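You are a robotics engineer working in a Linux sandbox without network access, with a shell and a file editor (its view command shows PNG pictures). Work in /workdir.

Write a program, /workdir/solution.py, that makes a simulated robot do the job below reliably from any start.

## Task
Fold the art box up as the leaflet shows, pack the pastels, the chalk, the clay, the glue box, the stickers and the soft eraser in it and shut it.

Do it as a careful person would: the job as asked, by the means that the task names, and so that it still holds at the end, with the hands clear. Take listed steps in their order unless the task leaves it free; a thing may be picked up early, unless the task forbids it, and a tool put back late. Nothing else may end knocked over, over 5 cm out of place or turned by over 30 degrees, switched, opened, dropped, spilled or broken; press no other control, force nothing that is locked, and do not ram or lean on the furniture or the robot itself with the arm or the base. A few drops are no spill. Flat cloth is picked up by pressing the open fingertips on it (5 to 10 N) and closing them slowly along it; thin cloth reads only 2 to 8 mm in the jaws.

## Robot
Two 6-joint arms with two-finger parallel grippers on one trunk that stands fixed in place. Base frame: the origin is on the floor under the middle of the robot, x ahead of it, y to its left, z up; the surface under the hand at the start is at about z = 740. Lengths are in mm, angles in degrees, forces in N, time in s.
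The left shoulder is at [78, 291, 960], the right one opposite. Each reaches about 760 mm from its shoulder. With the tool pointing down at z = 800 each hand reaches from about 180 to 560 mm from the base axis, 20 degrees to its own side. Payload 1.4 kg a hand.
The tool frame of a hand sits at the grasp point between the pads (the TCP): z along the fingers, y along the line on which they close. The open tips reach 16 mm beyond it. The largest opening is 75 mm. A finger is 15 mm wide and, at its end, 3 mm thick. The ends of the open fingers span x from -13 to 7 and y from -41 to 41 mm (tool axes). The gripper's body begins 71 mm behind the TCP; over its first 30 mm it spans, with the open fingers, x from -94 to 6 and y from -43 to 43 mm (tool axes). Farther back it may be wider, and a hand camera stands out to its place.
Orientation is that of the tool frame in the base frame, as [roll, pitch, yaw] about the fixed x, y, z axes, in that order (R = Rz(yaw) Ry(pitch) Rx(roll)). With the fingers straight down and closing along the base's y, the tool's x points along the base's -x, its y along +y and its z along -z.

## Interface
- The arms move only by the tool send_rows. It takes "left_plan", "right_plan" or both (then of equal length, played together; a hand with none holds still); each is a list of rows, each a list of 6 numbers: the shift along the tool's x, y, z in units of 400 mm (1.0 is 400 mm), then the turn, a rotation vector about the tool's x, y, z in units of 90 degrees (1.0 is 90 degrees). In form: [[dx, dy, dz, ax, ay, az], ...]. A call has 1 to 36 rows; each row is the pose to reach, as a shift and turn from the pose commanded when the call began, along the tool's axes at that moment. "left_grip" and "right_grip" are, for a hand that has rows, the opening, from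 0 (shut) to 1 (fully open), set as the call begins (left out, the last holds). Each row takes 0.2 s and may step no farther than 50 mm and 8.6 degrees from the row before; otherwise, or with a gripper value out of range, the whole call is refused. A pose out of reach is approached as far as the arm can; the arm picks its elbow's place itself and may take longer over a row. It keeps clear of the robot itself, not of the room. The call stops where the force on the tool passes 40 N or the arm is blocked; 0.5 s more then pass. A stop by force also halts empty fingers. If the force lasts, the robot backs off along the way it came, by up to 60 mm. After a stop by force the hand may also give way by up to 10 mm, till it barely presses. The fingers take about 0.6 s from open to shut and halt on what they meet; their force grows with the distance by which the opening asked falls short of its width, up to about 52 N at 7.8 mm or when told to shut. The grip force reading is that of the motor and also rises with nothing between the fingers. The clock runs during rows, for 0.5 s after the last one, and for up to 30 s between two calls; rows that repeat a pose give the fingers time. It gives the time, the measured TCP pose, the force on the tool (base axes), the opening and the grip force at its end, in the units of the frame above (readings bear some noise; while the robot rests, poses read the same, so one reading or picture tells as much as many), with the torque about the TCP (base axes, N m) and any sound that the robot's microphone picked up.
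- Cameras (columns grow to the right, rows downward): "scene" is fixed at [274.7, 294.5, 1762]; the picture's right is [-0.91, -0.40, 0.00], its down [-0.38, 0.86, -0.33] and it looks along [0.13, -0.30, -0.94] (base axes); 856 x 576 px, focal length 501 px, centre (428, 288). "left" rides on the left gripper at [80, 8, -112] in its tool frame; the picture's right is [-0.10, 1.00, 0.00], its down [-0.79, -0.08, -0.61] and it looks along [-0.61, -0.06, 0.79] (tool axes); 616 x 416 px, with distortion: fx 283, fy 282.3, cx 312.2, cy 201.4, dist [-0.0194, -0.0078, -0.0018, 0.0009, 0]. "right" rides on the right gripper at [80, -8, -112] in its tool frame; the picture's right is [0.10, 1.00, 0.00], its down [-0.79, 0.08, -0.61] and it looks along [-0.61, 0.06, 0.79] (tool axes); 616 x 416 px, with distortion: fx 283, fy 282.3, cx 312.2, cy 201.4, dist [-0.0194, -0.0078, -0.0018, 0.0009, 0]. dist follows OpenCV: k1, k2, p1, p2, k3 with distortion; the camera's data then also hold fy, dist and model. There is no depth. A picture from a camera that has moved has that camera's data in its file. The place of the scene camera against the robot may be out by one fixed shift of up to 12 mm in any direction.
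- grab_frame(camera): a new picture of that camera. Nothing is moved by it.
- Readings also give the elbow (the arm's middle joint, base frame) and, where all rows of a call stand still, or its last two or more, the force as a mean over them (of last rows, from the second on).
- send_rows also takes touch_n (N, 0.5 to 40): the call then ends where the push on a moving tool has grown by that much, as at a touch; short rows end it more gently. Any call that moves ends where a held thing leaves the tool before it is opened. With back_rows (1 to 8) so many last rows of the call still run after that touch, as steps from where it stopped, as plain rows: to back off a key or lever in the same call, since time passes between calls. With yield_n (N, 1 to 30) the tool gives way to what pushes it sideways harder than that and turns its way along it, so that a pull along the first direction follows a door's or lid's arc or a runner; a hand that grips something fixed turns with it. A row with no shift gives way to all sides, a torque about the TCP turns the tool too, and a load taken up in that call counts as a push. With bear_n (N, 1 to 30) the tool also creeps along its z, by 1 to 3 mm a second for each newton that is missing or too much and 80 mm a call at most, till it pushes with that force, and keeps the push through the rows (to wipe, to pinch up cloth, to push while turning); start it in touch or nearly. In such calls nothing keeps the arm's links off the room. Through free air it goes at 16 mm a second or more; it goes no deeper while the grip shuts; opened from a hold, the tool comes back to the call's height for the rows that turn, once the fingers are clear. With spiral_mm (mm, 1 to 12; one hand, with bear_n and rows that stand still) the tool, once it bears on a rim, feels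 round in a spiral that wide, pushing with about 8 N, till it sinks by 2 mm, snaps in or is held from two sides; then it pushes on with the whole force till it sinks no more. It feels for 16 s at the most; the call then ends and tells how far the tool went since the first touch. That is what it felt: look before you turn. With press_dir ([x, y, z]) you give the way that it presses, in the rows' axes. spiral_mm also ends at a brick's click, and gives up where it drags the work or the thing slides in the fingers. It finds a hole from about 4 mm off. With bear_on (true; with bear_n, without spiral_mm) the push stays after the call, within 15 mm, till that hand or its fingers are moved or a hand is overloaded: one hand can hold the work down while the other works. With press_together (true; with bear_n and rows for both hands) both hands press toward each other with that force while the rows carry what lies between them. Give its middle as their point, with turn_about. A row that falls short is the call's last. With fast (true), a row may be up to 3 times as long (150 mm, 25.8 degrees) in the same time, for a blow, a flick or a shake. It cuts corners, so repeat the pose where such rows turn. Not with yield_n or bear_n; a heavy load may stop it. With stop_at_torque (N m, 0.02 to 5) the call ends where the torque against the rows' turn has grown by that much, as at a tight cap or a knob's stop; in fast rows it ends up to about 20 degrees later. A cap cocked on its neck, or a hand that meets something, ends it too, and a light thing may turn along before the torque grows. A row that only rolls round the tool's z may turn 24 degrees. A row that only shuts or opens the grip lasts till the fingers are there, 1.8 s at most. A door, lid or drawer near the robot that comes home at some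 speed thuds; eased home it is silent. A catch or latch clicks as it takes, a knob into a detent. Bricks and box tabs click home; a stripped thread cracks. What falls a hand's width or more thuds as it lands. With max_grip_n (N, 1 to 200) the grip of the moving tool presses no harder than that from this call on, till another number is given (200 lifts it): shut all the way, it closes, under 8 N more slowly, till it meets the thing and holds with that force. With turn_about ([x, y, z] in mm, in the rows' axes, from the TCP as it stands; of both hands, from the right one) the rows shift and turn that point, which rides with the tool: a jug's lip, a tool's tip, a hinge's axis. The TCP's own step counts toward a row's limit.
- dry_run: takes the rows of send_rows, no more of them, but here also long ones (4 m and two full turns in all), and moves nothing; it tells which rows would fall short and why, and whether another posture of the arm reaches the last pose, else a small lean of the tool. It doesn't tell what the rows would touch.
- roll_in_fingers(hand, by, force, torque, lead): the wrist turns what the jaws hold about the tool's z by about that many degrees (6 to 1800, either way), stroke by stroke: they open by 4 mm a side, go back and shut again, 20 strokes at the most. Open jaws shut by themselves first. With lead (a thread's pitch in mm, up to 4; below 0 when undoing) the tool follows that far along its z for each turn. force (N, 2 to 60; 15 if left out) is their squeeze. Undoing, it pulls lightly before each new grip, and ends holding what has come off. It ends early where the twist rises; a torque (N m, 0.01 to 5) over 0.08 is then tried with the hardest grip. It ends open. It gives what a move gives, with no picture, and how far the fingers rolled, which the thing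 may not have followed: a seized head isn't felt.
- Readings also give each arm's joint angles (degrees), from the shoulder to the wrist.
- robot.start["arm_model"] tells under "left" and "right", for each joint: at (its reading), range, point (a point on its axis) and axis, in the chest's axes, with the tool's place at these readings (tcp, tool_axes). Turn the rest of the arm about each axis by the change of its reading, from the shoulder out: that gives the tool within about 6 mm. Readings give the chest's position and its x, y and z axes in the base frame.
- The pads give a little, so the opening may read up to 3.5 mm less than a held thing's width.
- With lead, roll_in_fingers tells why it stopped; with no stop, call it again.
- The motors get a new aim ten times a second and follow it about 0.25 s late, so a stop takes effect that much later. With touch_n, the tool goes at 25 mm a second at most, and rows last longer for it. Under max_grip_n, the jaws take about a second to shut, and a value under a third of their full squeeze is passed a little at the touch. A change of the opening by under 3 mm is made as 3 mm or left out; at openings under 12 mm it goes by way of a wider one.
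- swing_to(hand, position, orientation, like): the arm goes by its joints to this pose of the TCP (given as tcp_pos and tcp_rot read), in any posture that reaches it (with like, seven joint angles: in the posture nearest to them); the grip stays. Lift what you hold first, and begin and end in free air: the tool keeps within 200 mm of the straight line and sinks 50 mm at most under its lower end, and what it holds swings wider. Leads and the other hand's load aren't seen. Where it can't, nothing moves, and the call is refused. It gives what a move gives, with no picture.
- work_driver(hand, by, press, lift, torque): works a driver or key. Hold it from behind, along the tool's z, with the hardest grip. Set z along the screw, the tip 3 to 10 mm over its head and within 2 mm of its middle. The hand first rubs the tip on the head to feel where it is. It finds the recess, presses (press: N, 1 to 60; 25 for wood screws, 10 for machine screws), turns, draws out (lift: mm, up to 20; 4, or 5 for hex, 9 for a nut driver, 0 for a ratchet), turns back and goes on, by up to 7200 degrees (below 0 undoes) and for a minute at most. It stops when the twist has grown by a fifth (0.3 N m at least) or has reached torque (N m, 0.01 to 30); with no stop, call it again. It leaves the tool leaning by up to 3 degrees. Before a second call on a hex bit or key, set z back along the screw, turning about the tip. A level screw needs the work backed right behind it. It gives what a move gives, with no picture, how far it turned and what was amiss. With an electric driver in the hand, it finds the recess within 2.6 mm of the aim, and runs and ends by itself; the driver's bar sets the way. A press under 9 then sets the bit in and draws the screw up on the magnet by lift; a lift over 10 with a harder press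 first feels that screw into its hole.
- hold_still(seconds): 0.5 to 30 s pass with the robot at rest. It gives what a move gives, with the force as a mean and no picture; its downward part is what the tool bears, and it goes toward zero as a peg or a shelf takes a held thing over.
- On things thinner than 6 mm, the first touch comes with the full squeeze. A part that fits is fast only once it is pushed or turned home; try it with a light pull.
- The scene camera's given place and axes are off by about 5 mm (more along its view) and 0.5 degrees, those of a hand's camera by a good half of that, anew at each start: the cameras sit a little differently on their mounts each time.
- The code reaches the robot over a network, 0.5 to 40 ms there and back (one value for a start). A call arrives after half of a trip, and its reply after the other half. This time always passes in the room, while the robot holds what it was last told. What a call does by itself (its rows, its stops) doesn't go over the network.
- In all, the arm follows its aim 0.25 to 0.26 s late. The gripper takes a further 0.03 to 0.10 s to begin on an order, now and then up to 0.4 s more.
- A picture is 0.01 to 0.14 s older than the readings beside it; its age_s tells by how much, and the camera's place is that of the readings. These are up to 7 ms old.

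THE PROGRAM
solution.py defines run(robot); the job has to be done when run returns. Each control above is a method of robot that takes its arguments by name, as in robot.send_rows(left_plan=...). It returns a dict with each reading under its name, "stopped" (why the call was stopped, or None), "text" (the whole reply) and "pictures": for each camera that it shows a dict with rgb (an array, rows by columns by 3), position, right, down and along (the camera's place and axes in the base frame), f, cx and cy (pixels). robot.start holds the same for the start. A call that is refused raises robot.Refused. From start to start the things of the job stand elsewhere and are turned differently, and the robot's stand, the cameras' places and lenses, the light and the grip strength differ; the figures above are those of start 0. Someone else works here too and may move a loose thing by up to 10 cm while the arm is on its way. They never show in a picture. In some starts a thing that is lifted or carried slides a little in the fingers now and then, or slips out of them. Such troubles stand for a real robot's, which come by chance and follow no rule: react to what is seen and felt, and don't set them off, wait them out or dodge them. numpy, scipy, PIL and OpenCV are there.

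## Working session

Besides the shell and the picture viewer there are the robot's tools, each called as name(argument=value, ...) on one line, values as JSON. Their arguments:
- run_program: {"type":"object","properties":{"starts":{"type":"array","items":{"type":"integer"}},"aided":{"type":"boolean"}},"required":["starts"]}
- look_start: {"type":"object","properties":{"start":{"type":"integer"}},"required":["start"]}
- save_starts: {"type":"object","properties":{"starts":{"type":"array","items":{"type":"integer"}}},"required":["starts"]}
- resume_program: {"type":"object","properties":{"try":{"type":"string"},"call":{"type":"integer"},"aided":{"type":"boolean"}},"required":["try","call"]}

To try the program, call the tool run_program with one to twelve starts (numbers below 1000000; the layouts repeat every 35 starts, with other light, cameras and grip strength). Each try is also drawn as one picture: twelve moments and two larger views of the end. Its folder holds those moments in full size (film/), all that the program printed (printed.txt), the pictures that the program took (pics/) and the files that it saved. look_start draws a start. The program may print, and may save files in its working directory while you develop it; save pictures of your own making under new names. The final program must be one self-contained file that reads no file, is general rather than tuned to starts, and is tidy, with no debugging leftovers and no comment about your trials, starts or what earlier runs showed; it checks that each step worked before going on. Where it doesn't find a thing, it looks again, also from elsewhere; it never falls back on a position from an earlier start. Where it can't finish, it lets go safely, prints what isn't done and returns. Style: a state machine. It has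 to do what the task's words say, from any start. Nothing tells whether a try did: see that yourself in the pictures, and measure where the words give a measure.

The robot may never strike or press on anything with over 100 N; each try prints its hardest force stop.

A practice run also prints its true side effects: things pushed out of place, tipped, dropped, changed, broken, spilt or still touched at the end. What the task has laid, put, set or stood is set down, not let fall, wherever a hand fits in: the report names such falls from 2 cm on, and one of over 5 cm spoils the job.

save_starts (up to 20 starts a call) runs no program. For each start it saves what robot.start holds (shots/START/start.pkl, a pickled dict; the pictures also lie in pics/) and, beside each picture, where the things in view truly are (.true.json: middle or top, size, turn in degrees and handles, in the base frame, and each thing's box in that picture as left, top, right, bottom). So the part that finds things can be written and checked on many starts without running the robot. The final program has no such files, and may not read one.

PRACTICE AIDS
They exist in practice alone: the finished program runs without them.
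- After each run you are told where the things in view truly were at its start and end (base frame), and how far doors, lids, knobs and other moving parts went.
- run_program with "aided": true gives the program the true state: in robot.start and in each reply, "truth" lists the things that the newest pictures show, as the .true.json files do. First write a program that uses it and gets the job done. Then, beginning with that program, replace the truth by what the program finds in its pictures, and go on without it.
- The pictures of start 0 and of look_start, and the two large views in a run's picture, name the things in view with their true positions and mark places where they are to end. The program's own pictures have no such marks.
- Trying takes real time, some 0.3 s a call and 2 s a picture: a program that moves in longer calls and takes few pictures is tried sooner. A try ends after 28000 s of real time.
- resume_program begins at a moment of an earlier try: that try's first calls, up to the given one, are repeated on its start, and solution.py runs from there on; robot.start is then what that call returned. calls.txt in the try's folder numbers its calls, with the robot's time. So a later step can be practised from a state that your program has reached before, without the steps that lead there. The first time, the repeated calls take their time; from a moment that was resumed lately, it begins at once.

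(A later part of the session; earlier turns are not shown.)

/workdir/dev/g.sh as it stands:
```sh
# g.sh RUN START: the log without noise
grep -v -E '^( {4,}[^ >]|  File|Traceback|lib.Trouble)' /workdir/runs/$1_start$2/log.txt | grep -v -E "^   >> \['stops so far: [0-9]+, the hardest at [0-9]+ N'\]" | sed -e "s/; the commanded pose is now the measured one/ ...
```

run_program(starts=[2310,2312,2313,2316,2318,2322,2323,2324,2325,2334,2338,2344], aided=true)

```text
start 2310: the program ran to its end; ended at 898 s after 514 calls; force stops 0; side effects: none; picture: runs/081_start2310/film.png
truly, at the start (base frame, mm): art box middle [523.0, -47.0, 741.0], turned -22.0 degrees; pastels middle [557.0, 374.0, 748.0], turned -116.0 degrees; art box inside top [524.0, -46.0, 743.0], turned -22.0 degrees; chalk middle [407.0, 266.0, 750.0], turned -54.0 degrees; clay middle [367.0, 392.0, 749.0], turned 12.0 degrees; glue box middle [397.0, -404.0, 750.0], turned 89.0 degrees; stickers middle [399.0, -304.0, 750.0], turned -73.0 degrees; soft eraser middle [659.0, -300.0, 748.0], turned -97.0 degrees; art box left back ear middle [446.0, 104.0, 741.0], turned to 0.0 degrees (shut 90.0, open 0.0); art box left side middle [404.0, 0.0, 741.0], turned to 0.0 degrees (shut 90.0, open 0.0); art box left front ear middle [363.0, -105.0, 741.0], turned to -0.0 degrees (shut 90.0, open 0.0); art box left lid wing middle [497.0, 205.0, 741.0], turned to 0.0 degrees (shut 90.0, open 0.0); art box back wall middle [565.0, 58.0, 741.0], turned to -0.0 degrees (shut 90.0, open 0.0); art box wall top middle [471.0, -180.0, 741.0], turned to -0.0 degrees (shut 90.0, open 0.0); art box front wall middle [482.0, -153.0, 741.0], turned to -0.0 degrees (shut 90.0, open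 0.0); art box inner wall middle [460.0, -208.0, 741.0], turned to -0.0 degrees (shut 90.0, open 0.0)
truly, at the end (base frame, mm): art box wall top middle [413.0, -121.0, 795.0], turned to 78.6 degrees (shut 90.0, open 0.0); art box front wall middle [414.0, -124.0, 768.0], turned to 89.6 degrees (shut 90.0, open 0.0); art box inner wall middle [413.0, -117.0, 770.0], turned to 100.5 degrees (shut 90.0, open 0.0); art box lid flap middle [412.0, -113.0, 766.0], turned to 85.4 degrees (shut 90.0, open 0.0); art box left side middle [299.0, -55.0, 768.0], turned to 89.7 degrees (shut 90.0, open 0.0); art box left lid wing middle [303.0, -50.0, 771.0], turned to 88.2 degrees (shut 90.0, open 0.0); art box back wall middle [385.0, 48.0, 768.0], turned to 87.7 degrees (shut 90.0, open 0.0); art box lid middle [399.0, -32.0, 791.0], turned to 94.4 degrees (shut 90.0, open 0.0); art box right lid wing middle [494.0, -18.0, 771.0], turned to 91.5 degrees (shut 90.0, open 0.0); art box right side middle [500.0, -22.0, 768.0], turned to 89.7 degrees (shut 90.0, open 0.0)
truly, parts that move: art box left back ear turns from 90 (shut) to 0 (open) degrees: 0 at the start, -77.2 to 172 on the way, 89.6 at the end; art box left side turns from 90 (shut) to 0 (open) degrees: 0 at the start, -0.1 to 160.9 on the way, 89.7 at the end; art box left front ear turns from 90 (shut) to 0 (open) degrees: -0 at the start, -77.3 to 144.7 on the way, 89.6 at the end; art box left lid wing turns from 90 (shut) to 0 (open) degrees: 0 at the start, 0 to 150 on the way, 88.2 at the end; art box back wall turns from 90 (shut) to 0 (open) degrees: -0 at the start, -2 to 90.5 on the way, 87.7 at the end; art box wall top turns from 90 (shut) to 0 (open) degrees: -0 at the start, -0 to 96.7 on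 the way, 78.6 at the end; art box front wall turns from 90 (shut) to 0 (open) degrees: -0 at the start, -0 to 90.5 on the way, 89.6 at the end; art box inner wall turns from 90 (shut) to 0 (open) degrees: -0 at the start, -0 to 120.2 on the way, 100.5 at the end

start 2312: the program ran to its end; ended at 898 s after 487 calls; force stops 0; side effects: none; picture: runs/081_start2312/film.png
truly, at the start (base frame, mm): art box middle [399.0, -88.0, 741.0], turned 6.0 degrees; pastels middle [450.0, 363.0, 748.0], turned -93.0 degrees; art box inside top [399.0, -86.0, 743.0], turned 6.0 degrees; chalk middle [532.0, 271.0, 750.0], turned -74.0 degrees; clay middle [630.0, 369.0, 749.0], turned -69.0 degrees; glue box middle [565.0, -395.0, 750.0], turned -17.0 degrees; stickers middle [347.0, -390.0, 750.0], turned 85.0 degrees; soft eraser middle [431.0, -406.0, 748.0], turned -134.0 degrees; art box left front ear middle [284.0, -214.0, 741.0], turned to -0.0 degrees (shut 90.0, open 0.0); art box front wall middle [411.0, -200.0, 741.0], turned to -0.0 degrees (shut 90.0, open 0.0); art box wall top middle [415.0, -230.0, 741.0], turned to -0.0 degrees (shut 90.0, open 0.0); art box inner wall middle [418.0, -259.0, 741.0], turned to -0.0 degrees (shut 90.0, open 0.0); art box left side middle [272.0, -102.0, 741.0], turned to 0.0 degrees (shut 90.0, open 0.0); art box right front ear middle [539.0, -186.0, 741.0], turned to -0.0 degrees (shut 90.0, open 0.0); art box left back ear middle [259.0, 10.0, 741.0], turned to 0.0 degrees (shut 90.0, open 0.0); art box right side middle [526.0, -74.0, 741.0], turned to 0.0 degrees (shut 90.0, open 0.0)
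truly, at the end (base frame, mm): art box inside top [371.0, -34.0, 743.0], turned 9.0 degrees; art box wall top middle [385.0, -118.0, 795.0], turned to 84.3 degrees (shut 90.0, open 0.0); art box front wall middle [386.0, -121.0, 768.0], turned to 89.5 degrees (shut 90.0, open 0.0); art box inner wall middle [385.0, -114.0, 769.0], turned to 94.9 degrees (shut 90.0, open 0.0); art box lid flap middle [384.0, -110.0, 766.0], turned to 85.2 degrees (shut 90.0, open 0.0); art box back wall middle [357.0, 51.0, 768.0], turned to 87.7 degrees (shut 90.0, open 0.0); art box left side middle [271.0, -52.0, 768.0], turned to 89.9 degrees (shut 90.0, open 0.0); art box left lid wing middle [275.0, -47.0, 770.0], turned to 88.1 degrees (shut 90.0, open 0.0); art box lid middle [370.0, -29.0, 791.0], turned to 94.6 degrees (shut 90.0, open 0.0); art box right lid wing middle [467.0, -15.0, 770.0], turned to 88.1 degrees (shut 90.0, open 0.0); art box right side middle [472.0, -19.0, 768.0], turned to 89.7 degrees (shut 90.0, open 0.0)
truly, parts that move: art box left front ear turns from 90 (shut) to 0 (open) degrees: -0 at the start, -77.5 to 144.8 on the way, 89.6 at the end; art box front wall turns from 90 (shut) to 0 (open) degrees: -0 at the start, -0 to 90.5 on the way, 89.5 at the end; art box wall top turns from 90 (shut) to 0 (open) degrees: -0 at the start, -0 to 97.3 on the way, 84.3 at the end; art box inner wall turns from 90 (shut) to 0 (open) degrees: -0 at the start, -0 to 118.5 on the way, 94.9 at the end; art box left side turns from 90 (shut) to 0 (open) degrees: 0 at the start, 0 to 160.9 on the way, 89.9 at the end; art box right front ear turns from 90 (shut) to 0 (open) degrees: -0 at the start, -69.5 to 145.7 on the way, 89.6 at the end; art box left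 back ear turns from 90 (shut) to 0 (open) degrees: 0 at the start, -77.5 to 172 on the way, 89.5 at the end; art box right side turns from 90 (shut) to 0 (open) degrees: 0 at the start, 0 to 159.6 on the way, 89.7 at the end

start 2313: the program ran to its end; ended at 787 s after 420 calls; force stops 0; side effects: none; picture: runs/081_start2313/film.png
truly, at the start (base frame, mm): art box middle [386.0, -65.0, 741.0], turned 33.0 degrees; pastels middle [287.0, 365.0, 748.0], turned -161.0 degrees; art box inside top [385.0, -63.0, 743.0], turned 33.0 degrees; chalk middle [549.0, 138.0, 750.0], turned 64.0 degrees; clay middle [525.0, 376.0, 749.0], turned 152.0 degrees; glue box middle [523.0, -315.0, 750.0], turned -30.0 degrees; stickers middle [295.0, -345.0, 750.0], turned -108.0 degrees; soft eraser middle [560.0, -407.0, 748.0], turned -45.0 degrees; art box lid middle [266.0, 121.0, 741.0], turned to -0.0 degrees (shut 90.0, open 0.0); art box right lid wing middle [363.0, 188.0, 741.0], turned to 0.0 degrees (shut 90.0, open 0.0); art box left side middle [278.0, -134.0, 741.0], turned to 0.0 degrees (shut 90.0, open 0.0); art box back wall middle [325.0, 30.0, 741.0], turned to -0.0 degrees (shut 90.0, open 0.0); art box left front ear middle [340.0, -229.0, 741.0], turned to -0.0 degrees (shut 90.0, open 0.0); art box lid flap middle [210.0, 208.0, 741.0], turned to 0.0 degrees (shut 90.0, open 0.0); art box right back ear middle [433.0, 99.0, 741.0], turned to 0.0 degrees (shut 90.0, open 0.0); art box left back ear middle [218.0, -40.0, 741.0], turned to 0.0 degrees (shut 90.0, open 0.0)
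truly, at the end (base frame, mm): art box middle [371.0, -30.0, 741.0], turned 10.0 degrees; pastels middle [471.0, 221.0, 748.0], turned -163.0 degrees; art box inside top [371.0, -28.0, 743.0], turned 10.0 degrees; chalk middle [406.0, 420.0, 750.0], turned 90.0 degrees; clay middle [525.0, 376.0, 749.0], turned 152.0 degrees; glue box middle [523.0, -315.0, 750.0], turned -30.0 degrees; stickers middle [295.0, -345.0, 750.0], turned -108.0 degrees; soft eraser middle [560.0, -407.0, 748.0], turned -45.0 degrees; art box right lid wing middle [433.0, 184.0, 823.0], turned to 88.1 degrees (shut 90.0, open 0.0); art box lid middle [336.0, 174.0, 803.0], turned to -0.4 degrees (shut 90.0, open 0.0); art box right back ear middle [428.0, 64.0, 768.0], turned to 90.4 degrees (shut 90.0, open 0.0); art box lid flap middle [324.0, 240.0, 861.0], turned to 76.7 degrees (shut 90.0, open 0.0); art box back wall middle [352.0, 79.0, 754.0], turned to 27.3 degrees (shut 90.0, open 0.0); art box right side middle [472.0, -12.0, 768.0], turned to 89.3 degrees (shut 90.0, open 0.0); art box wall top middle [386.0, -112.0, 795.0], turned to 87.7 degrees (shut 90.0, open 0.0); art box left lid wing middle [241.0, 151.0, 823.0], turned to 88.1 degrees (shut 90.0, open 0.0)
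truly, parts that move: art box lid turns from 90 (shut) to 0 (open) degrees: -0 at the start, -0.8 to 10.4 on the way, -0.4 at the end; art box right lid wing turns from 90 (shut) to 0 (open) degrees: 0 at the start, -0.3 to 149.9 on the way, 88.1 at the end; art box left side turns from 90 (shut) to 0 (open) degrees: 0 at the start, 0 to 161.2 on the way, 89.8 at the end; art box back wall turns from 90 (shut) to 0 (open) degrees: -0 at the start, -2 to 27.8 on the way, 27.3 at the end; art box left front ear turns from 90 (shut) to 0 (open) degrees: -0 at the start, -78.4 to 144.9 on the way, 89.6 at the end; art box lid flap turns from 90 (shut) to 0 (open) degrees: 0 at the start, -0.3 to 148.5 on the way, 76.7 at the end; art box right back ear turns from 90 (shut) to 0 (open) degrees: 0 at the start, -73.5 to 172 on the way, 90.4 at the end; art box left back ear turns from 90 (shut) to 0 (open) degrees: 0 at the start, -78.4 to 172 on the way, 90.3 at the end

start 2316: the program ran to its end; ended at 865 s after 475 calls; force stops 0; side effects: none; picture: runs/081_start2316/film.png
truly, at the start (base frame, mm): art box middle [364.0, -77.0, 741.0], turned -25.0 degrees; pastels middle [409.0, 345.0, 748.0], turned 141.0 degrees; art box inside top [365.0, -75.0, 743.0], turned -25.0 degrees; chalk middle [275.0, 279.0, 750.0], turned 171.0 degrees; clay middle [665.0, 237.0, 749.0], turned -148.0 degrees; glue box middle [327.0, -342.0, 750.0], turned -31.0 degrees; stickers middle [458.0, -423.0, 750.0], turned 173.0 degrees; soft eraser middle [491.0, -295.0, 748.0], turned -179.0 degrees; art box left back ear middle [295.0, 79.0, 741.0], turned to 0.0 degrees (shut 90.0, open 0.0); art box front wall middle [316.0, -180.0, 741.0],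 turned to -0.0 degrees (shut 90.0, open 0.0); art box wall top middle [304.0, -207.0, 741.0], turned to -0.0 degrees (shut 90.0, open 0.0); art box inner wall middle [291.0, -233.0, 741.0], turned to -0.0 degrees (shut 90.0, open 0.0); art box left lid wing middle [352.0, 177.0, 741.0], turned to 0.0 degrees (shut 90.0, open 0.0); art box right front ear middle [433.0, -233.0, 741.0], turned to -0.0 degrees (shut 90.0, open 0.0); art box back wall middle [412.0, 26.0, 741.0], turned to -0.0 degrees (shut 90.0, open 0.0); art box lid middle [457.0, 124.0, 741.0], turned to 0.0 degrees (shut 90.0, open 0.0)
truly, at the end (base frame, mm): art box wall top middle [414.0, -183.0, 795.0], turned to 79.7 degrees (shut 90.0, open 0.0); art box front wall middle [414.0, -186.0, 768.0], turned to 89.6 degrees (shut 90.0, open 0.0); art box inner wall middle [413.0, -179.0, 770.0], turned to 99.4 degrees (shut 90.0, open 0.0); art box lid flap middle [412.0, -174.0, 766.0], turned to 85.3 degrees (shut 90.0, open 0.0); art box left side middle [300.0, -117.0, 768.0], turned to 89.7 degrees (shut 90.0, open 0.0); art box left lid wing middle [303.0, -112.0, 770.0], turned to 88.1 degrees (shut 90.0, open 0.0); art box lid middle [399.0, -93.0, 791.0], turned to 94.5 degrees (shut 90.0, open 0.0); art box right side middle [500.0, -84.0, 768.0], turned to 89.7 degrees (shut 90.0, open 0.0); art box back wall middle [386.0, -14.0, 768.0], turned to 87.8 degrees (shut 90.0, open 0.0)
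truly, parts that move: art box left back ear turns from 90 (shut) to 0 (open) degrees: 0 at the start, -78.1 to 172 on the way, 89.7 at the end; art box front wall turns from 90 (shut) to 0 (open) degrees: -0 at the start, -0 to 90.5 on the way, 89.6 at the end; art box wall top turns from 90 (shut) to 0 (open) degrees: -0 at the start, -0 to 96.4 on the way, 79.7 at the end; art box inner wall turns from 90 (shut) to 0 (open) degrees: -0 at the start, -0 to 120.4 on the way, 99.4 at the end; art box left lid wing turns from 90 (shut) to 0 (open) degrees: 0 at the start, 0 to 149.7 on the way, 88.1 at the end; art box right front ear turns from 90 (shut) to 0 (open) degrees: -0 at the start, -71.7 to 145.3 on the way, 89.6 at the end; art box back wall turns from 90 (shut) to 0 (open) degrees: -0 at the start, -2.1 to 90.5 on the way, 87.8 at the end; art box lid turns from 90 (shut) to 0 (open) degrees: 0 at the start, -1.7 to 94.6 on the way, 94.5 at the end

start 2318: the program ran to its end; ended at 1060 s after 643 calls; force stops 0; side effects: none; picture: runs/081_start2318/film.png
truly, at the start (base frame, mm): art box middle [410.0, -90.0, 741.0], turned 152.0 degrees; pastels middle [650.0, 228.0, 748.0], turned -2.0 degrees; art box inside top [409.0, -92.0, 743.0], turned 152.0 degrees; chalk middle [373.0, 310.0, 750.0], turned -175.0 degrees; clay middle [471.0, 400.0, 749.0], turned -46.0 degrees; glue box middle [653.0, -434.0, 750.0], turned -18.0 degrees; stickers middle [511.0, -399.0, 750.0], turned -99.0 degrees; soft eraser middle [573.0, -313.0, 748.0], turned -29.0 degrees; art box lid flap middle [258.0, -377.0, 741.0], turned to 0.0 degrees (shut 90.0, open 0.0); art box lid middle [306.0, -286.0, 741.0], turned to 0.0 degrees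 (shut 90.0, open 0.0); art box left lid wing middle [408.0, -344.0, 741.0], turned to 0.0 degrees (shut 90.0, open 0.0); art box right lid wing middle [201.0, -234.0, 741.0], turned to 0.0 degrees (shut 90.0, open 0.0); art box back wall middle [357.0, -190.0, 741.0], turned to -0.0 degrees (shut 90.0, open 0.0); art box left back ear middle [470.0, -250.0, 741.0], turned to 0.0 degrees (shut 90.0, open 0.0); art box right front ear middle [349.0, 69.0, 741.0], turned to -0.0 degrees (shut 90.0, open 0.0)
truly, at the end (base frame, mm): art box middle [371.0, 33.0, 741.0], turned 171.0 degrees; art box wall top middle [384.0, 115.0, 795.0], turned to 80.5 degrees (shut 90.0, open 0.0); art box front wall middle [385.0, 119.0, 768.0], turned to 89.5 degrees (shut 90.0, open 0.0); art box inner wall middle [384.0, 112.0, 770.0], turned to 98.6 degrees (shut 90.0, open 0.0); art box back wall middle [356.0, -54.0, 768.0], turned to 87.7 degrees (shut 90.0, open 0.0); art box right side middle [270.0, 50.0, 768.0], turned to 89.7 degrees (shut 90.0, open 0.0); art box right lid wing middle [274.0, 45.0, 772.0], turned to 88.5 degrees (shut 90.0, open 0.0); art box lid middle [369.0, 26.0, 793.0], turned to 93.6 degrees (shut 90.0, open 0.0); art box right back ear middle [285.0, -38.0, 768.0], turned to 89.5 degrees (shut 90.0, open 0.0); art box left side middle [471.0, 16.0, 768.0], turned to 89.7 degrees (shut 90.0, open 0.0)
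truly, parts that move: art box lid flap turns from 90 (shut) to 0 (open) degrees: 0 at the start, -0.4 to 148.8 on the way, 86.2 at the end; art box lid turns from 90 (shut) to 0 (open) degrees: 0 at the start, -1 to 94.6 on the way, 93.6 at the end; art box left lid wing turns from 90 (shut) to 0 (open) degrees: 0 at the start, 0 to 149.8 on the way, 88.1 at the end; art box right lid wing turns from 90 (shut) to 0 (open) degrees: 0 at the start, 0 to 150.5 on the way, 88.5 at the end; art box back wall turns from 90 (shut) to 0 (open) degrees: -0 at the start, -2.1 to 90.5 on the way, 87.7 at the end; art box left back ear turns from 90 (shut) to 0 (open) degrees: 0 at the start, -72.4 to 172 on the way, 90 at the end; art box right front ear turns from 90 (shut) to 0 (open) degrees: -0 at the start, -78.5 to 145.1 on the way, 89.6 at the end; art box inner wall turns from 90 (shut) to 0 (open) degrees: -0 at the start, -0 to 120.2 on the way, 98.6 at the end

start 2322: the program ran to its end; ended at 934 s after 504 calls; force stops 0; side effects: none; picture: runs/081_start2322/film.png
truly, at the start (base frame, mm): art box middle [472.0, -49.0, 741.0], turned 26.0 degrees; pastels middle [367.0, 434.0, 748.0], turned 89.0 degrees; art box inside top [471.0, -48.0, 743.0], turned 26.0 degrees; chalk middle [509.0, 328.0, 750.0], turned -125.0 degrees; clay middle [672.0, 400.0, 749.0], turned 109.0 degrees; glue box middle [669.0, -236.0, 750.0], turned -176.0 degrees; stickers middle [702.0, -348.0, 750.0], turned 87.0 degrees; soft eraser middle [531.0, -335.0, 748.0], turned 107.0 degrees; art box left lid wing middle [268.0, 102.0, 741.0], turned to 0.0 degrees (shut 90.0, open 0.0); art box lid middle [375.0, 150.0, 741.0], turned to 0.0 degrees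 (shut 90.0, open 0.0); art box left side middle [357.0, -105.0, 741.0], turned to 0.0 degrees (shut 90.0, open 0.0); art box lid flap middle [330.0, 243.0, 741.0], turned to -0.0 degrees (shut 90.0, open 0.0); art box left back ear middle [308.0, -4.0, 741.0], turned to 0.0 degrees (shut 90.0, open 0.0); art box back wall middle [423.0, 53.0, 741.0], turned to -0.0 degrees (shut 90.0, open 0.0); art box left front ear middle [406.0, -206.0, 741.0], turned to -0.0 degrees (shut 90.0, open 0.0); art box right lid wing middle [480.0, 204.0, 741.0], turned to 0.0 degrees (shut 90.0, open 0.0)
truly, at the end (base frame, mm): art box wall top middle [387.0, -120.0, 795.0], turned to 81.2 degrees (shut 90.0, open 0.0); art box front wall middle [388.0, -123.0, 768.0], turned to 89.5 degrees (shut 90.0, open 0.0); art box inner wall middle [387.0, -116.0, 769.0], turned to 98.0 degrees (shut 90.0, open 0.0); art box lid flap middle [386.0, -111.0, 766.0], turned to 85.4 degrees (shut 90.0, open 0.0); art box back wall middle [359.0, 49.0, 768.0], turned to 87.7 degrees (shut 90.0, open 0.0); art box left side middle [273.0, -54.0, 768.0], turned to 89.7 degrees (shut 90.0, open 0.0); art box left lid wing middle [276.0, -49.0, 771.0], turned to 88.1 degrees (shut 90.0, open 0.0); art box lid middle [372.0, -30.0, 791.0], turned to 94.4 degrees (shut 90.0, open 0.0); art box right lid wing middle [469.0, -17.0, 771.0], turned to 88.1 degrees (shut 90.0, open 0.0); art box right side middle [474.0, -20.0, 768.0], turned to 89.7 degrees (shut 90.0, open 0.0)
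truly, parts that move: art box left lid wing turns from 90 (shut) to 0 (open) degrees: 0 at the start, 0 to 149.8 on the way, 88.1 at the end; art box lid turns from 90 (shut) to 0 (open) degrees: 0 at the start, -0.9 to 94.6 on the way, 94.4 at the end; art box left side turns from 90 (shut) to 0 (open) degrees: 0 at the start, 0 to 161 on the way, 89.7 at the end; art box lid flap turns from 90 (shut) to 0 (open) degrees: -0 at the start, -0.2 to 148.5 on the way, 85.4 at the end; art box left back ear turns from 90 (shut) to 0 (open) degrees: 0 at the start, -77.8 to 172 on the way, 89.5 at the end; art box back wall turns from 90 (shut) to 0 (open) degrees: -0 at the start, -2.1 to 90.5 on the way, 87.7 at the end; art box left front ear turns from 90 (shut) to 0 (open) degrees: -0 at the start, -77.8 to 145.2 on the way, 89.6 at the end; art box right lid wing turns from 90 (shut) to 0 (open) degrees: 0 at the start, -0.2 to 149.8 on the way, 88.1 at the end

start 2323: the program ran to its end; ended at 3340 s after 2735 calls; force stops 0; side effects: none; picture: runs/081_start2323/film.png
truly, at the start (base frame, mm): art box middle [450.0, -109.0, 741.0], turned 6.0 degrees; pastels middle [441.0, 440.0, 748.0], turned -10.0 degrees; art box inside top [450.0, -108.0, 743.0], turned 6.0 degrees; chalk middle [491.0, 299.0, 750.0], turned 139.0 degrees; clay middle [621.0, 215.0, 749.0], turned -49.0 degrees; glue box middle [431.0, -386.0, 750.0], turned 53.0 degrees; stickers middle [711.0, -451.0, 750.0], turned 41.0 degrees; soft eraser middle [645.0, -360.0, 748.0], turned 78.0 degrees; art box left front ear middle [334.0, -234.0, 741.0], turned to -0.0 degrees (shut 90.0, open 0.0); art box left side middle [322.0, -122.0, 741.0], turned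 to 0.0 degrees (shut 90.0, open 0.0); art box front wall middle [461.0, -222.0, 741.0], turned to -0.0 degrees (shut 90.0, open 0.0); art box wall top middle [464.0, -252.0, 741.0], turned to -0.0 degrees (shut 90.0, open 0.0); art box inner wall middle [467.0, -281.0, 741.0], turned to -0.0 degrees (shut 90.0, open 0.0); art box left back ear middle [312.0, -10.0, 741.0], turned to 0.0 degrees (shut 90.0, open 0.0); art box back wall middle [439.0, 3.0, 741.0], turned to -0.0 degrees (shut 90.0, open 0.0); art box right front ear middle [588.0, -209.0, 741.0], turned to -0.0 degrees (shut 90.0, open 0.0)
truly, at the end (base frame, mm): art box middle [376.0, -31.0, 741.0], turned 10.0 degrees; pastels middle [336.0, 0.0, 751.0], turned 10.0 degrees; art box inside top [376.0, -29.0, 743.0], turned 10.0 degrees; chalk middle [485.0, 300.0, 750.0], turned 136.0 degrees; clay middle [345.0, -60.0, 752.0], turned 10.0 degrees; glue box middle [431.0, -386.0, 750.0], turned 53.0 degrees; stickers middle [711.0, -451.0, 750.0], turned 41.0 degrees; soft eraser middle [343.0, -72.0, 769.0], turned -169.0 degrees; art box lid flap middle [328.0, 250.0, 843.0], turned to 76.2 degrees (shut 90.0, open 0.0); art box lid middle [341.0, 178.0, 792.0], turned to -0.7 degrees (shut 90.0, open 0.0); art box right lid wing middle [437.0, 190.0, 812.0], turned to 88.8 degrees (shut 90.0, open 0.0); art box left lid wing middle [245.0, 157.0, 812.0], turned to 87.3 degrees (shut 90.0, open 0.0); art box wall top middle [391.0, -113.0, 795.0], turned to 85.5 degrees (shut 90.0, open 0.0); art box front wall middle [391.0, -116.0, 768.0], turned to 89.5 degrees (shut 90.0, open 0.0); art box inner wall middle [390.0, -109.0, 769.0], turned to 93.7 degrees (shut 90.0, open 0.0); art box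 back wall middle [358.0, 79.0, 752.0], turned to 22.3 degrees (shut 90.0, open 0.0)
truly, parts that move: art box left front ear turns from 90 (shut) to 0 (open) degrees: -0 at the start, -77.7 to 145.1 on the way, 89.6 at the end; art box left side turns from 90 (shut) to 0 (open) degrees: 0 at the start, -0.5 to 161 on the way, 89.3 at the end; art box front wall turns from 90 (shut) to 0 (open) degrees: -0 at the start, -0 to 90.5 on the way, 89.5 at the end; art box wall top turns from 90 (shut) to 0 (open) degrees: -0 at the start, -0 to 97.4 on the way, 85.5 at the end; art box inner wall turns from 90 (shut) to 0 (open) degrees: -0 at the start, -0 to 120.4 on the way, 93.7 at the end; art box left back ear turns from 90 (shut) to 0 (open) degrees: 0 at the start, -77.7 to 172 on the way, 90.5 at the end; art box back wall turns from 90 (shut) to 0 (open) degrees: -0 at the start, -0.7 to 27.5 on the way, 22.3 at the end; art box right front ear turns from 90 (shut) to 0 (open) degrees: -0 at the start, -70.1 to 146 on the way, 89.6 at the end

start 2324: the program ran to its end; ended at 897 s after 489 calls; force stops 0; side effects: none; picture: runs/081_start2324/film.png
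truly, at the start (base frame, mm): art box middle [403.0, -8.0, 741.0], turned 13.0 degrees; pastels middle [376.0, 423.0, 748.0], turned -135.0 degrees; art box inside top [402.0, -6.0, 743.0], turned 13.0 degrees; chalk middle [529.0, 366.0, 750.0], turned 22.0 degrees; clay middle [485.0, 473.0, 749.0], turned 177.0 degrees; glue box middle [393.0, -315.0, 750.0], turned -177.0 degrees; stickers middle [608.0, -388.0, 750.0], turned 114.0 degrees; soft eraser middle [532.0, -308.0, 748.0], turned -16.0 degrees; art box lid middle [354.0, 208.0, 741.0], turned to -0.0 degrees (shut 90.0, open 0.0); art box back wall middle [378.0, 102.0, 741.0], turned to -0.0 degrees (shut 90.0, open 0.0); art box left lid wing middle [238.0, 185.0, 741.0], turned to 0.0 degrees (shut 90.0, open 0.0); art box right lid wing middle [468.0, 237.0, 741.0], turned to 0.0 degrees (shut 90.0, open 0.0); art box left back ear middle [253.0, 73.0, 741.0], turned to 0.0 degrees (shut 90.0, open 0.0); art box lid flap middle [331.0, 309.0, 741.0], turned to 0.0 degrees (shut 90.0, open 0.0); art box right back ear middle [503.0, 130.0, 741.0], turned to 0.0 degrees (shut 90.0, open 0.0); art box left front ear middle [303.0, -146.0, 741.0], turned to -0.0 degrees (shut 90.0, open 0.0)
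truly, at the end (base frame, mm): art box inside top [372.0, -41.0, 743.0], turned 10.0 degrees; art box wall top middle [386.0, -125.0, 795.0], turned to 79.2 degrees (shut 90.0, open 0.0); art box front wall middle [387.0, -129.0, 768.0], turned to 89.6 degrees (shut 90.0, open 0.0); art box inner wall middle [385.0, -122.0, 770.0], turned to 99.9 degrees (shut 90.0, open 0.0); art box lid flap middle [385.0, -117.0, 766.0], turned to 85.2 degrees (shut 90.0, open 0.0); art box left side middle [272.0, -60.0, 768.0], turned to 90.3 degrees (shut 90.0, open 0.0); art box left lid wing middle [275.0, -55.0, 770.0], turned to 88.2 degrees (shut 90.0, open 0.0); art box back wall middle [357.0, 43.0, 768.0], turned to 87.7 degrees (shut 90.0, open 0.0); art box lid middle [371.0, -36.0, 791.0], turned to 94.6 degrees (shut 90.0, open 0.0); art box right lid wing middle [467.0, -22.0, 770.0], turned to 88.2 degrees (shut 90.0, open 0.0); art box right side middle [472.0, -26.0, 768.0], turned to 89.7 degrees (shut 90.0, open 0.0)
truly, parts that move: art box lid turns from 90 (shut) to 0 (open) degrees: -0 at the start, -0.9 to 94.6 on the way, 94.6 at the end; art box back wall turns from 90 (shut) to 0 (open) degrees: -0 at the start, -0.3 to 90.5 on the way, 87.7 at the end; art box left lid wing turns from 90 (shut) to 0 (open) degrees: 0 at the start, 0 to 150.2 on the way, 88.2 at the end; art box right lid wing turns from 90 (shut) to 0 (open) degrees: 0 at the start, 0 to 150.3 on the way, 88.2 at the end; art box left back ear turns from 90 (shut) to 0 (open) degrees: 0 at the start, -76.4 to 172 on the way, 89.5 at the end; art box lid flap turns from 90 (shut) to 0 (open) degrees: 0 at the start, -1.6 to 148.7 on the way, 85.2 at the end; art box right back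 ear turns from 90 (shut) to 0 (open) degrees: 0 at the start, -60.7 to 172 on the way, 91.6 at the end; art box left front ear turns from 90 (shut) to 0 (open) degrees: -0 at the start, -76.5 to 145.1 on the way, 89.6 at the end

start 2325: the program ran to its end; ended at 950 s after 529 calls; force stops 0; side effects: none; picture: runs/081_start2325/film.png
truly, at the start (base frame, mm): art box middle [398.0, -75.0, 741.0], turned 10.0 degrees; pastels middle [432.0, 431.0, 748.0], turned -141.0 degrees; art box inside top [398.0, -73.0, 743.0], turned 10.0 degrees; chalk middle [446.0, 319.0, 750.0], turned -176.0 degrees; clay middle [551.0, 182.0, 749.0], turned 129.0 degrees; glue box middle [322.0, -381.0, 750.0], turned 33.0 degrees; stickers middle [505.0, -386.0, 750.0], turned 54.0 degrees; soft eraser middle [516.0, -298.0, 748.0], turned 26.0 degrees; art box front wall middle [418.0, -187.0, 741.0], turned to -0.0 degrees (shut 90.0, open 0.0); art box wall top middle [423.0, -216.0, 741.0], turned to -0.0 degrees (shut 90.0, open 0.0); art box inner wall middle [428.0, -245.0, 741.0], turned to -0.0 degrees (shut 90.0, open 0.0); art box left front ear middle [291.0, -208.0, 741.0], turned to -0.0 degrees (shut 90.0, open 0.0); art box left side middle [272.0, -97.0, 741.0], turned to 0.0 degrees (shut 90.0, open 0.0); art box right front ear middle [544.0, -164.0, 741.0], turned to -0.0 degrees (shut 90.0, open 0.0); art box right side middle [525.0, -53.0, 741.0], turned to 0.0 degrees (shut 90.0, open 0.0); art box back wall middle [379.0, 37.0, 741.0], turned to -0.0 degrees (shut 90.0, open 0.0)
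truly, at the end (base frame, mm): art box wall top middle [386.0, -122.0, 795.0], turned to 80.5 degrees (shut 90.0, open 0.0); art box front wall middle [387.0, -125.0, 768.0], turned to 89.5 degrees (shut 90.0, open 0.0); art box inner wall middle [385.0, -118.0, 770.0], turned to 98.6 degrees (shut 90.0, open 0.0); art box lid flap middle [385.0, -113.0, 766.0], turned to 85.2 degrees (shut 90.0, open 0.0); art box left side middle [272.0, -57.0, 768.0], turned to 89.7 degrees (shut 90.0, open 0.0); art box back wall middle [357.0, 47.0, 768.0], turned to 87.8 degrees (shut 90.0, open 0.0); art box left lid wing middle [276.0, -51.0, 770.0], turned to 91.0 degrees (shut 90.0, open 0.0); art box lid middle [371.0, -32.0, 791.0], turned to 94.6 degrees (shut 90.0, open 0.0); art box right lid wing middle [467.0, -18.0, 770.0], turned to 88.3 degrees (shut 90.0, open 0.0); art box right side middle [472.0, -22.0, 768.0], turned to 89.7 degrees (shut 90.0, open 0.0)
truly, parts that move: art box front wall turns from 90 (shut) to 0 (open) degrees: -0 at the start, -0.3 to 90.5 on the way, 89.5 at the end; art box wall top turns from 90 (shut) to 0 (open) degrees: -0 at the start, -0 to 97.4 on the way, 80.5 at the end; art box inner wall turns from 90 (shut) to 0 (open) degrees: -0 at the start, -0 to 119.9 on the way, 98.6 at the end; art box left front ear turns from 90 (shut) to 0 (open) degrees: -0 at the start, -76.8 to 145.2 on the way, 89.6 at the end; art box left side turns from 90 (shut) to 0 (open) degrees: 0 at the start, -0.1 to 160.8 on the way, 89.7 at the end; art box right front ear turns from 90 (shut) to 0 (open) degrees: -0 at the start, -70.8 to 145.9 on the way, 89.6 at the end; art box right side turns from 90 (shut) to 0 (open) degrees: 0 at the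 start, 0 to 159.7 on the way, 89.7 at the end; art box back wall turns from 90 (shut) to 0 (open) degrees: -0 at the start, -2 to 90.5 on the way, 87.8 at the end

start 2334: the program ran to its end; ended at 922 s after 506 calls; force stops 0; side effects: none; picture: runs/081_start2334/film.png
truly, at the start (base frame, mm): art box middle [503.0, -173.0, 741.0], turned -14.0 degrees; pastels middle [449.0, 272.0, 748.0], turned -171.0 degrees; art box inside top [504.0, -171.0, 743.0], turned -14.0 degrees; chalk middle [554.0, 245.0, 750.0], turned 90.0 degrees; clay middle [717.0, 295.0, 749.0], turned -135.0 degrees; glue box middle [444.0, -465.0, 750.0], turned -29.0 degrees; stickers middle [687.0, -364.0, 750.0], turned -137.0 degrees; soft eraser middle [741.0, -478.0, 748.0], turned 114.0 degrees; art box left front ear middle [352.0, -252.0, 741.0], turned to -0.0 degrees (shut 90.0, open 0.0); art box inner wall middle [463.0, -340.0, 741.0], turned to -0.0 degrees (shut 90.0, open 0.0); art box wall top middle [470.0, -312.0, 741.0], turned to -0.0 degrees (shut 90.0, open 0.0); art box front wall middle [477.0, -283.0, 741.0], turned to -0.0 degrees (shut 90.0, open 0.0); art box lid flap middle [580.0, 143.0, 741.0], turned to 0.0 degrees (shut 90.0, open 0.0)
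truly, at the end (base frame, mm): art box inside top [448.0, -34.0, 743.0], turned 10.0 degrees; art box wall top middle [463.0, -118.0, 795.0], turned to 83.5 degrees (shut 90.0, open 0.0); art box front wall middle [463.0, -121.0, 768.0], turned to 89.5 degrees (shut 90.0, open 0.0); art box inner wall middle [462.0, -114.0, 769.0], turned to 95.7 degrees (shut 90.0, open 0.0); art box lid flap middle [461.0, -110.0, 766.0], turned to 85.2 degrees (shut 90.0, open 0.0); art box left side middle [348.0, -53.0, 768.0], turned to 89.7 degrees (shut 90.0, open 0.0); art box left lid wing middle [351.0, -48.0, 770.0], turned to 88.1 degrees (shut 90.0, open 0.0); art box back wall middle [433.0, 51.0, 768.0], turned to 87.7 degrees (shut 90.0, open 0.0); art box lid middle [447.0, -29.0, 791.0], turned to 94.6 degrees (shut 90.0, open 0.0); art box right lid wing middle [544.0, -15.0, 770.0], turned to 88.4 degrees (shut 90.0, open 0.0); art box right side middle [549.0, -18.0, 768.0], turned to 89.7 degrees (shut 90.0, open 0.0)
truly, parts that move: art box left front ear turns from 90 (shut) to 0 (open) degrees: -0 at the start, -77.9 to 145.3 on the way, 89.6 at the end; art box inner wall turns from 90 (shut) to 0 (open) degrees: -0 at the start, -0 to 120.7 on the way, 95.7 at the end; art box wall top turns from 90 (shut) to 0 (open) degrees: -0 at the start, -0 to 97.2 on the way, 83.5 at the end; art box front wall turns from 90 (shut) to 0 (open) degrees: -0 at the start, -0 to 90.5 on the way, 89.5 at the end; art box lid flap turns from 90 (shut) to 0 (open) degrees: 0 at the start, -1.1 to 148.9 on the way, 85.2 at the end; art box left lid wing turns from 90 (shut) to 0 (open) degrees: 0 at the start, 0 to 149.6 on the way, 88.1 at the end; art box left back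 ear turns from 90 (shut) to 0 (open) degrees: 0 at the start, -77.9 to 172 on the way, 89.5 at the end; art box lid turns from 90 (shut) to 0 (open) degrees: 0 at the start, -1.1 to 94.6 on the way, 94.6 at the end

start 2338: the program ran to its end; ended at 612 s after 330 calls; force stops 0; side effects: none; picture: runs/081_start2338/film.png
truly, at the start (base frame, mm): art box middle [542.0, -69.0, 741.0], turned 32.0 degrees; pastels middle [424.0, 344.0, 748.0], turned -80.0 degrees; art box inside top [541.0, -68.0, 743.0], turned 32.0 degrees; chalk middle [527.0, 341.0, 750.0], turned 152.0 degrees; clay middle [458.0, 469.0, 749.0], turned 108.0 degrees; glue box middle [368.0, -396.0, 750.0], turned 78.0 degrees; stickers middle [523.0, -392.0, 750.0], turned 49.0 degrees; soft eraser middle [474.0, -297.0, 748.0], turned 11.0 degrees; art box left side middle [433.0, -136.0, 741.0], turned to 0.0 degrees (shut 90.0, open 0.0); art box left front ear middle [492.0, -232.0, 741.0], turned to -0.0 degrees (shut 90.0, open 0.0); art box left back ear middle [374.0, -41.0, 741.0], turned to 0.0 degrees (shut 90.0, open 0.0); art box front wall middle [602.0, -165.0, 741.0], turned to -0.0 degrees (shut 90.0, open 0.0); art box left lid wing middle [324.0, 60.0, 741.0], turned to 0.0 degrees (shut 90.0, open 0.0); art box back wall middle [483.0, 27.0, 741.0], turned to -0.0 degrees (shut 90.0, open 0.0); art box wall top middle [617.0, -191.0, 741.0], turned to -0.0 degrees (shut 90.0, open 0.0); art box inner wall middle [633.0, -216.0, 741.0], turned to -0.0 degrees (shut 90.0, open 0.0)
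truly, at the end (base frame, mm): art box middle [409.0, -84.0, 742.0], turned -15.0 degrees; pastels middle [410.0, 596.0, 748.0], turned -180.0 degrees; art box inside top [410.0, -82.0, 743.0], turned -15.0 degrees; chalk middle [527.0, 341.0, 750.0], turned 152.0 degrees; clay middle [458.0, 469.0, 749.0], turned 108.0 degrees; glue box middle [368.0, -396.0, 750.0], turned 78.0 degrees; stickers middle [523.0, -392.0, 750.0], turned 49.0 degrees; soft eraser middle [626.0, -359.0, 748.0], turned 1.0 degrees; art box inner wall middle [374.0, -221.0, 791.0], turned to 32.0 degrees (shut 90.0, open 0.0); art box wall top middle [374.0, -218.0, 763.0], turned to 35.0 degrees (shut 90.0, open 0.0); art box front wall middle [381.0, -192.0, 751.0], turned to 20.0 degrees (shut 90.0, open 0.0); art box left front ear middle [317.0, -149.0, 769.0], turned to 84.9 degrees (shut 90.0, open 0.0); art box left lid wing middle [352.0, 163.0, 742.0], turned to 0.1 degrees (shut 90.0, open 0.0); art box right front ear middle [458.0, -185.0, 768.0], turned to 84.8 degrees (shut 90.0, open 0.0); art box lid flap middle [491.0, 230.0, 741.0], turned to 0.0 degrees (shut 90.0, open 0.0); art box lid middle [465.0, 130.0, 742.0], turned to -0.2 degrees (shut 90.0, open 0.0)
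truly, parts that move: art box left side turns from 90 (shut) to 0 (open) degrees: 0 at the start, -0.1 to 160.6 on the way, 87.9 at the end; art box left front ear turns from 90 (shut) to 0 (open) degrees: -0 at the start, -76.1 to 145.2 on the way, 84.9 at the end; art box left back ear turns from 90 (shut) to 0 (open) degrees: 0 at the start, -76.1 to 0 on the way, -38.2 at the end; art box front wall turns from 90 (shut) to 0 (open) degrees: -0 at the start, -0.1 to 90.5 on the way, 20 at the end; art box left lid wing turns from 90 (shut) to 0 (open) degrees: 0 at the start, 0 to 0.1 on the way, 0.1 at the end; art box back wall turns from 90 (shut) to 0 (open) degrees: -0 at the start, -0.1 to 6.8 on the way, 0.1 at the end; art box wall top turns from 90 (shut) to 0 (open) degrees: -0 at the start, -0 to 91.8 on the way, 35 at the end; art box inner wall turns from 90 (shut) to 0 (open) degrees: -0 at the start, -0 to 121.1 on the way, 32 at the end

start 2344: the program ran to its end; ended at 919 s after 503 calls; force stops 0; side effects: none; picture: runs/081_start2344/film.png
truly, at the start (base frame, mm): art box middle [525.0, 17.0, 741.0], turned 25.0 degrees; pastels middle [571.0, 426.0, 748.0], turned 91.0 degrees; art box inside top [524.0, 19.0, 743.0], turned 25.0 degrees; chalk middle [699.0, 429.0, 750.0], turned 33.0 degrees; clay middle [635.0, 314.0, 749.0], turned 106.0 degrees; glue box middle [441.0, -227.0, 750.0], turned 79.0 degrees; stickers middle [672.0, -302.0, 750.0], turned -63.0 degrees; soft eraser middle [430.0, -303.0, 748.0], turned -178.0 degrees; art box left side middle [408.0, -37.0, 741.0], turned to 0.0 degrees (shut 90.0, open 0.0); art box left front ear middle [456.0, -139.0, 741.0], turned to -0.0 degrees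 (shut 90.0, open 0.0); art box left back ear middle [361.0, 65.0, 741.0], turned to 0.0 degrees (shut 90.0, open 0.0); art box lid flap middle [387.0, 312.0, 741.0], turned to 0.0 degrees (shut 90.0, open 0.0); art box front wall middle [572.0, -85.0, 741.0], turned to -0.0 degrees (shut 90.0, open 0.0); art box left lid wing middle [323.0, 171.0, 741.0], turned to 0.0 degrees (shut 90.0, open 0.0); art box back wall middle [477.0, 120.0, 741.0], turned to -0.0 degrees (shut 90.0, open 0.0); art box wall top middle [585.0, -112.0, 741.0], turned to -0.0 degrees (shut 90.0, open 0.0)
truly, at the end (base frame, mm): art box middle [448.0, -35.0, 741.0], turned 9.0 degrees; art box inside top [448.0, -34.0, 743.0], turned 9.0 degrees; art box wall top middle [462.0, -118.0, 795.0], turned to 78.2 degrees (shut 90.0, open 0.0); art box front wall middle [463.0, -121.0, 768.0], turned to 89.6 degrees (shut 90.0, open 0.0); art box inner wall middle [461.0, -114.0, 770.0], turned to 100.8 degrees (shut 90.0, open 0.0); art box lid flap middle [461.0, -109.0, 767.0], turned to 85.5 degrees (shut 90.0, open 0.0); art box left side middle [348.0, -52.0, 768.0], turned to 89.7 degrees (shut 90.0, open 0.0); art box left lid wing middle [351.0, -47.0, 771.0], turned to 88.1 degrees (shut 90.0, open 0.0); art box back wall middle [434.0, 51.0, 768.0], turned to 87.7 degrees (shut 90.0, open 0.0); art box lid middle [447.0, -28.0, 792.0], turned to 94.3 degrees (shut 90.0, open 0.0); art box right lid wing middle [544.0, -15.0, 771.0], turned to 88.5 degrees (shut 90.0, open 0.0); art box right side middle [549.0, -19.0, 768.0], turned to 89.7 degrees (shut 90.0, open 0.0)
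truly, parts that move: art box left side turns from 90 (shut) to 0 (open) degrees: 0 at the start, -1.9 to 161.1 on the way, 89.7 at the end; art box left front ear turns from 90 (shut) to 0 (open) degrees: -0 at the start, -77.9 to 144.8 on the way, 89.6 at the end; art box left back ear turns from 90 (shut) to 0 (open) degrees: 0 at the start, -77.9 to 172 on the way, 89.5 at the end; art box lid flap turns from 90 (shut) to 0 (open) degrees: 0 at the start, -0.6 to 149 on the way, 85.5 at the end; art box front wall turns from 90 (shut) to 0 (open) degrees: -0 at the start, -0 to 90.5 on the way, 89.6 at the end; art box left lid wing turns from 90 (shut) to 0 (open) degrees: 0 at the start, 0 to 149.6 on the way, 88.1 at the end; art box back wall turns from 90 (shut) to 0 (open) degrees: -0 at the start, -2.1 to 90.5 on the way, 87.7 at the end; art box wall top turns from 90 (shut) to 0 (open) degrees: -0 at the start, -0 to 96.3 on the way, 78.2 at the end
```

```bash
cd /workdir; grep -H "PRINT\|moved\|Error" runs/081_*/log.txt | sed 's/runs.081_start//; s/.log.txt//' | cut -c1-140 | uniq -c | head -50; tail -22 runs/081_start2313/log.txt | cut -c1-170
```

```text
      1 2310:PRINT pack: an arm was stopped in row 1 (left hand): the held thing left the tool; the commanded pose is now the measured one
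      1 2310:PRINT The box is folded up, packed and shut.
      1 2312:PRINT The box is folded up, packed and shut.
      1 2313:PRINT pack: an arm was stopped in row 4 (left hand): the held thing left the tool; the commanded pose is now the measured one
      1 2313:PRINT pack: an arm was stopped in row 5 (left hand): the held thing left the tool; the commanded pose is now the measured one
      1 2313:AttributeError: 'float' object has no attribute 'astype'
      1 2316:PRINT The box is folded up, packed and shut.
      1 2318:PRINT set_box: the left arm does not get where it should
      1 2318:PRINT The box is folded up, packed and shut.
      1 2322:PRINT The box is folded up, packed and shut.
      1 2323:  moved clay [619. 212.] [534.  91.]
      1 2323:  moved glue box [ 783. -345.] [ 803. -345.]
      6 2323:PRINT pack: the hand does not get hold of the chalk
      1 2324:  moved glue box [ 394. -311.] [ 402. -252.]
      1 2324:PRINT The box is folded up, packed and shut.
      1 2325:PRINT The box is folded up, packed and shut.
      1 2334:PRINT The box is folded up, packed and shut.
      4 2338:PRINT lock_front: the tabs have not clicked home
      1 2338:PRINT Not done: the box is not folded up, nothing is packed and it is not shut.
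      1 2344:PRINT The box is folded up, packed and shut.
  File "/workdir/src/j_work.py", line 453, in bring_nearer
    self.draw(name, *plan)
    ~~~~~~~~~^^^^^^^^^^^^^
  File "/workdir/src/j_work.py", line 414, in draw
    self.find_again(name, self.hover(arm, poses[-1], OPEN))
    ~~~~~~~~~~~~~~~^^^^^^^^^^^^^^^^^^^^^^^^^^^^^^^^^^^^^^^^
  File "/workdir/dev/harness2.py", line 98, in find_again
    super().find_again(name,views,looks)
    ~~~~~~~~~~~~~~~~~~^^^^^^^^^^^^^^^^^^
  File "/workdir/src/i_survey.py", line 212, in find_again
    block = self.find_near(name, views, looks) if name in self.blocks else None
            ~~~~~~~~~~~~~~^^^^^^^^^^^^^^^^^^^^
  File "/workdir/src/i_survey.py", line 191, in find_near
    block = find_thing(name, self.table.crop(views, self.box), self.box, self.things(but=name), near, before.pose[2, 3] - TABLE)
  File "/workdir/src/e_where.py", line 218, in find_thing
    share = from_above(views, masks, height)[0]
            ~~~~~~~~~~^^^^^^^^^^^^^^^^^^^^^^
  File "/workdir/src/e_where.py", line 25, in from_above
    return (total / (seen + 0.3)).astype(np.float32), seen
           ^^^^^^^^^^^^^^^^^^^^^^^^^^^^^
AttributeError: 'float' object has no attribute 'astype'
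```

```bash
cd /workdir; sh dev/g.sh 081 2313 150 | awk '/== set_box/{f=1} f' | head -48 | cut -c1-150
```

```text
== set_box at call 332, 678 s, cpu 7.2
plan 19 (array([370., -30.]), 10)
SNAP 26 back 0.81 [376. -31.] 10 err [4.6 0.  0.2] tilt 0 top=84/89 back=26? flap=97/77
== pack at call 337, 684 s, cpu 1.4
SNAP 27 look 0.83 [376. -32.] 10 err [ 4.5 -1.3  0.2] tilt 0 top=84/88 flap=97/77
  found pastels [289.5 363.5 748.5] err [1.4 0.5 0.5] 0 (92, 54, 17) tilt 0 views 2
  pick pastels left [3.1 0.4]
  at pastels: l tip [-14.9 405.2   2.5] err [1.1 0.3 0.9] [ 0.  -0.3  0. ] F [-0.5  0.5  1.6] w 75.1
  lifted: l tip [-17.6 404.9  38.9] err [-1.5 -0.  -2.7] [-0.1  0.3  0.1] F [ 0.1  0.2 -0.7] w 53.4
CARRY depth 84 83 130 top 202
   >> ['stopped in row 4 (left hand): the held thing left the tool']
PRINT pack: an arm was stopped in row 4 (left hand): the held thing left the tool
== recover at call 354, 701 s, cpu 1.0
  CLOSE left -10 [  4.6 398.    1.6]
   >> ["stopped in row 4 (left hand): the force on the tool changed by as much as was asked; the commanded pose now lies on the row's line, as far alo
  CLOSE left 3 [  4.  397.5  17.4]
SNAP 28 look 0.81 [372. -34.] 10 err [-0.1 -1.4 -0.1] tilt 0 top=83/88 flap=96/77
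  found pastels [290.6 364.5 748.5] err [0.4 1.6 0.5] 0 (92, 54, 17) tilt 0 views 4
== pack at call 368, 717 s, cpu 0.9
SNAP 29 look 0.76 [372. -34.] 10 err [ 0.3 -1.8  0.3] tilt 0 top=83/88 flap=95/77
  found pastels [290.3 363.5 748.5] err [0.1 0.6 0.5] 0 (92, 54, 17) tilt 0 views 2
  pick pastels left [1. 0.]
  at pastels: l tip [-10.6 405.3   3. ] err [ 0.9 -0.   1.3] [-0.3 -0.2 -0.2] F [ 0.1 -0.4  0.2] w 75.1
   >> ['stopped in row 5 (left hand): the held thing left the tool']
PRINT pack: an arm was stopped in row 5 (left hand): the held thing left the tool
== recover at call 380, 731 s, cpu 0.7
SNAP 30 look 0.81 [371. -34.] 10 err [-0.3 -2.1  0. ] tilt 0 top=83/88 flap=94/77
  found pastels [289.7 364.  748.5] err [0.5 1.1 0.5] -1 (92, 54, 17) tilt 0 views 4
== pack at call 393, 744 s, cpu 0.9
SNAP 31 look 0.78 [372. -34.] 10 err [-0.3 -2.3  0.3] tilt 0 top=83/88 flap=94/77
  found pastels [290.3 363.9 748.5] err [1.1 1.  0.5] 0 (92, 54, 17) tilt 0 views 2
  pick pastels left [0.6 0.2]
  at pastels: l tip [ -9.8 405.8   2.7] err [ 1.  -0.5  1.4] [-0.2 -0.2 -0.3] F [ 1.1 -0.1  0.5] w 75.1
  lifted: l tip [-12.6 405.5  39.1] err [-1.6 -0.9 -2.2] [-0.1  0.2  0. ] F [ 0.1  0.6 -1.1] w 75.1
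  found pastels [291.2 266.5 748.5] err [ 0.2 -0.4  0.5] -1 (92, 54, 17) tilt 0 views 2
  pick pastels left [97.4  0.2]
draw pastels [291. 267.] [465. 220.]
  found pastels [291.6 267.2 748.5] err [0.6 0.2 0.5] 0 (92, 54, 17) tilt 0 views 2
  pick pastels left [0.7 0.7]
  CLOSE left 0 [ -7.4 303.6  17.4]
  poked: l tip [ -3.3 307.3  17.3] err [ 4.2  3.7 -0.1] [ 1.  -1.1 -0.4] F [ 0.3  0.9 10.5] w 0.0
  CLOSE left 1 [ 19.7 290.9  17.5]
  drawn: l tip [ 24.4 291.   17.7] err [4.6 0.  0.3] [ 0.1 -1.4  0.3] F [-3.5  1.   9.7] w 0.0
  drawn: l tip [ 80.9 265.5  17.7] err [ 6.8 -0.1  0.1] [ 0.1 -2.1  0.5] F [-3.4  1.9 10.2] w 0.0
  drawn: l tip [164.9 227.5  17.5] err [ 9.2 -0.1 -0.3] [-0.1 -2.6  0.4] F [-3.4  1.5  9.6] w 0.0
AttributeError: 'float' object has no attribute 'astype'
```

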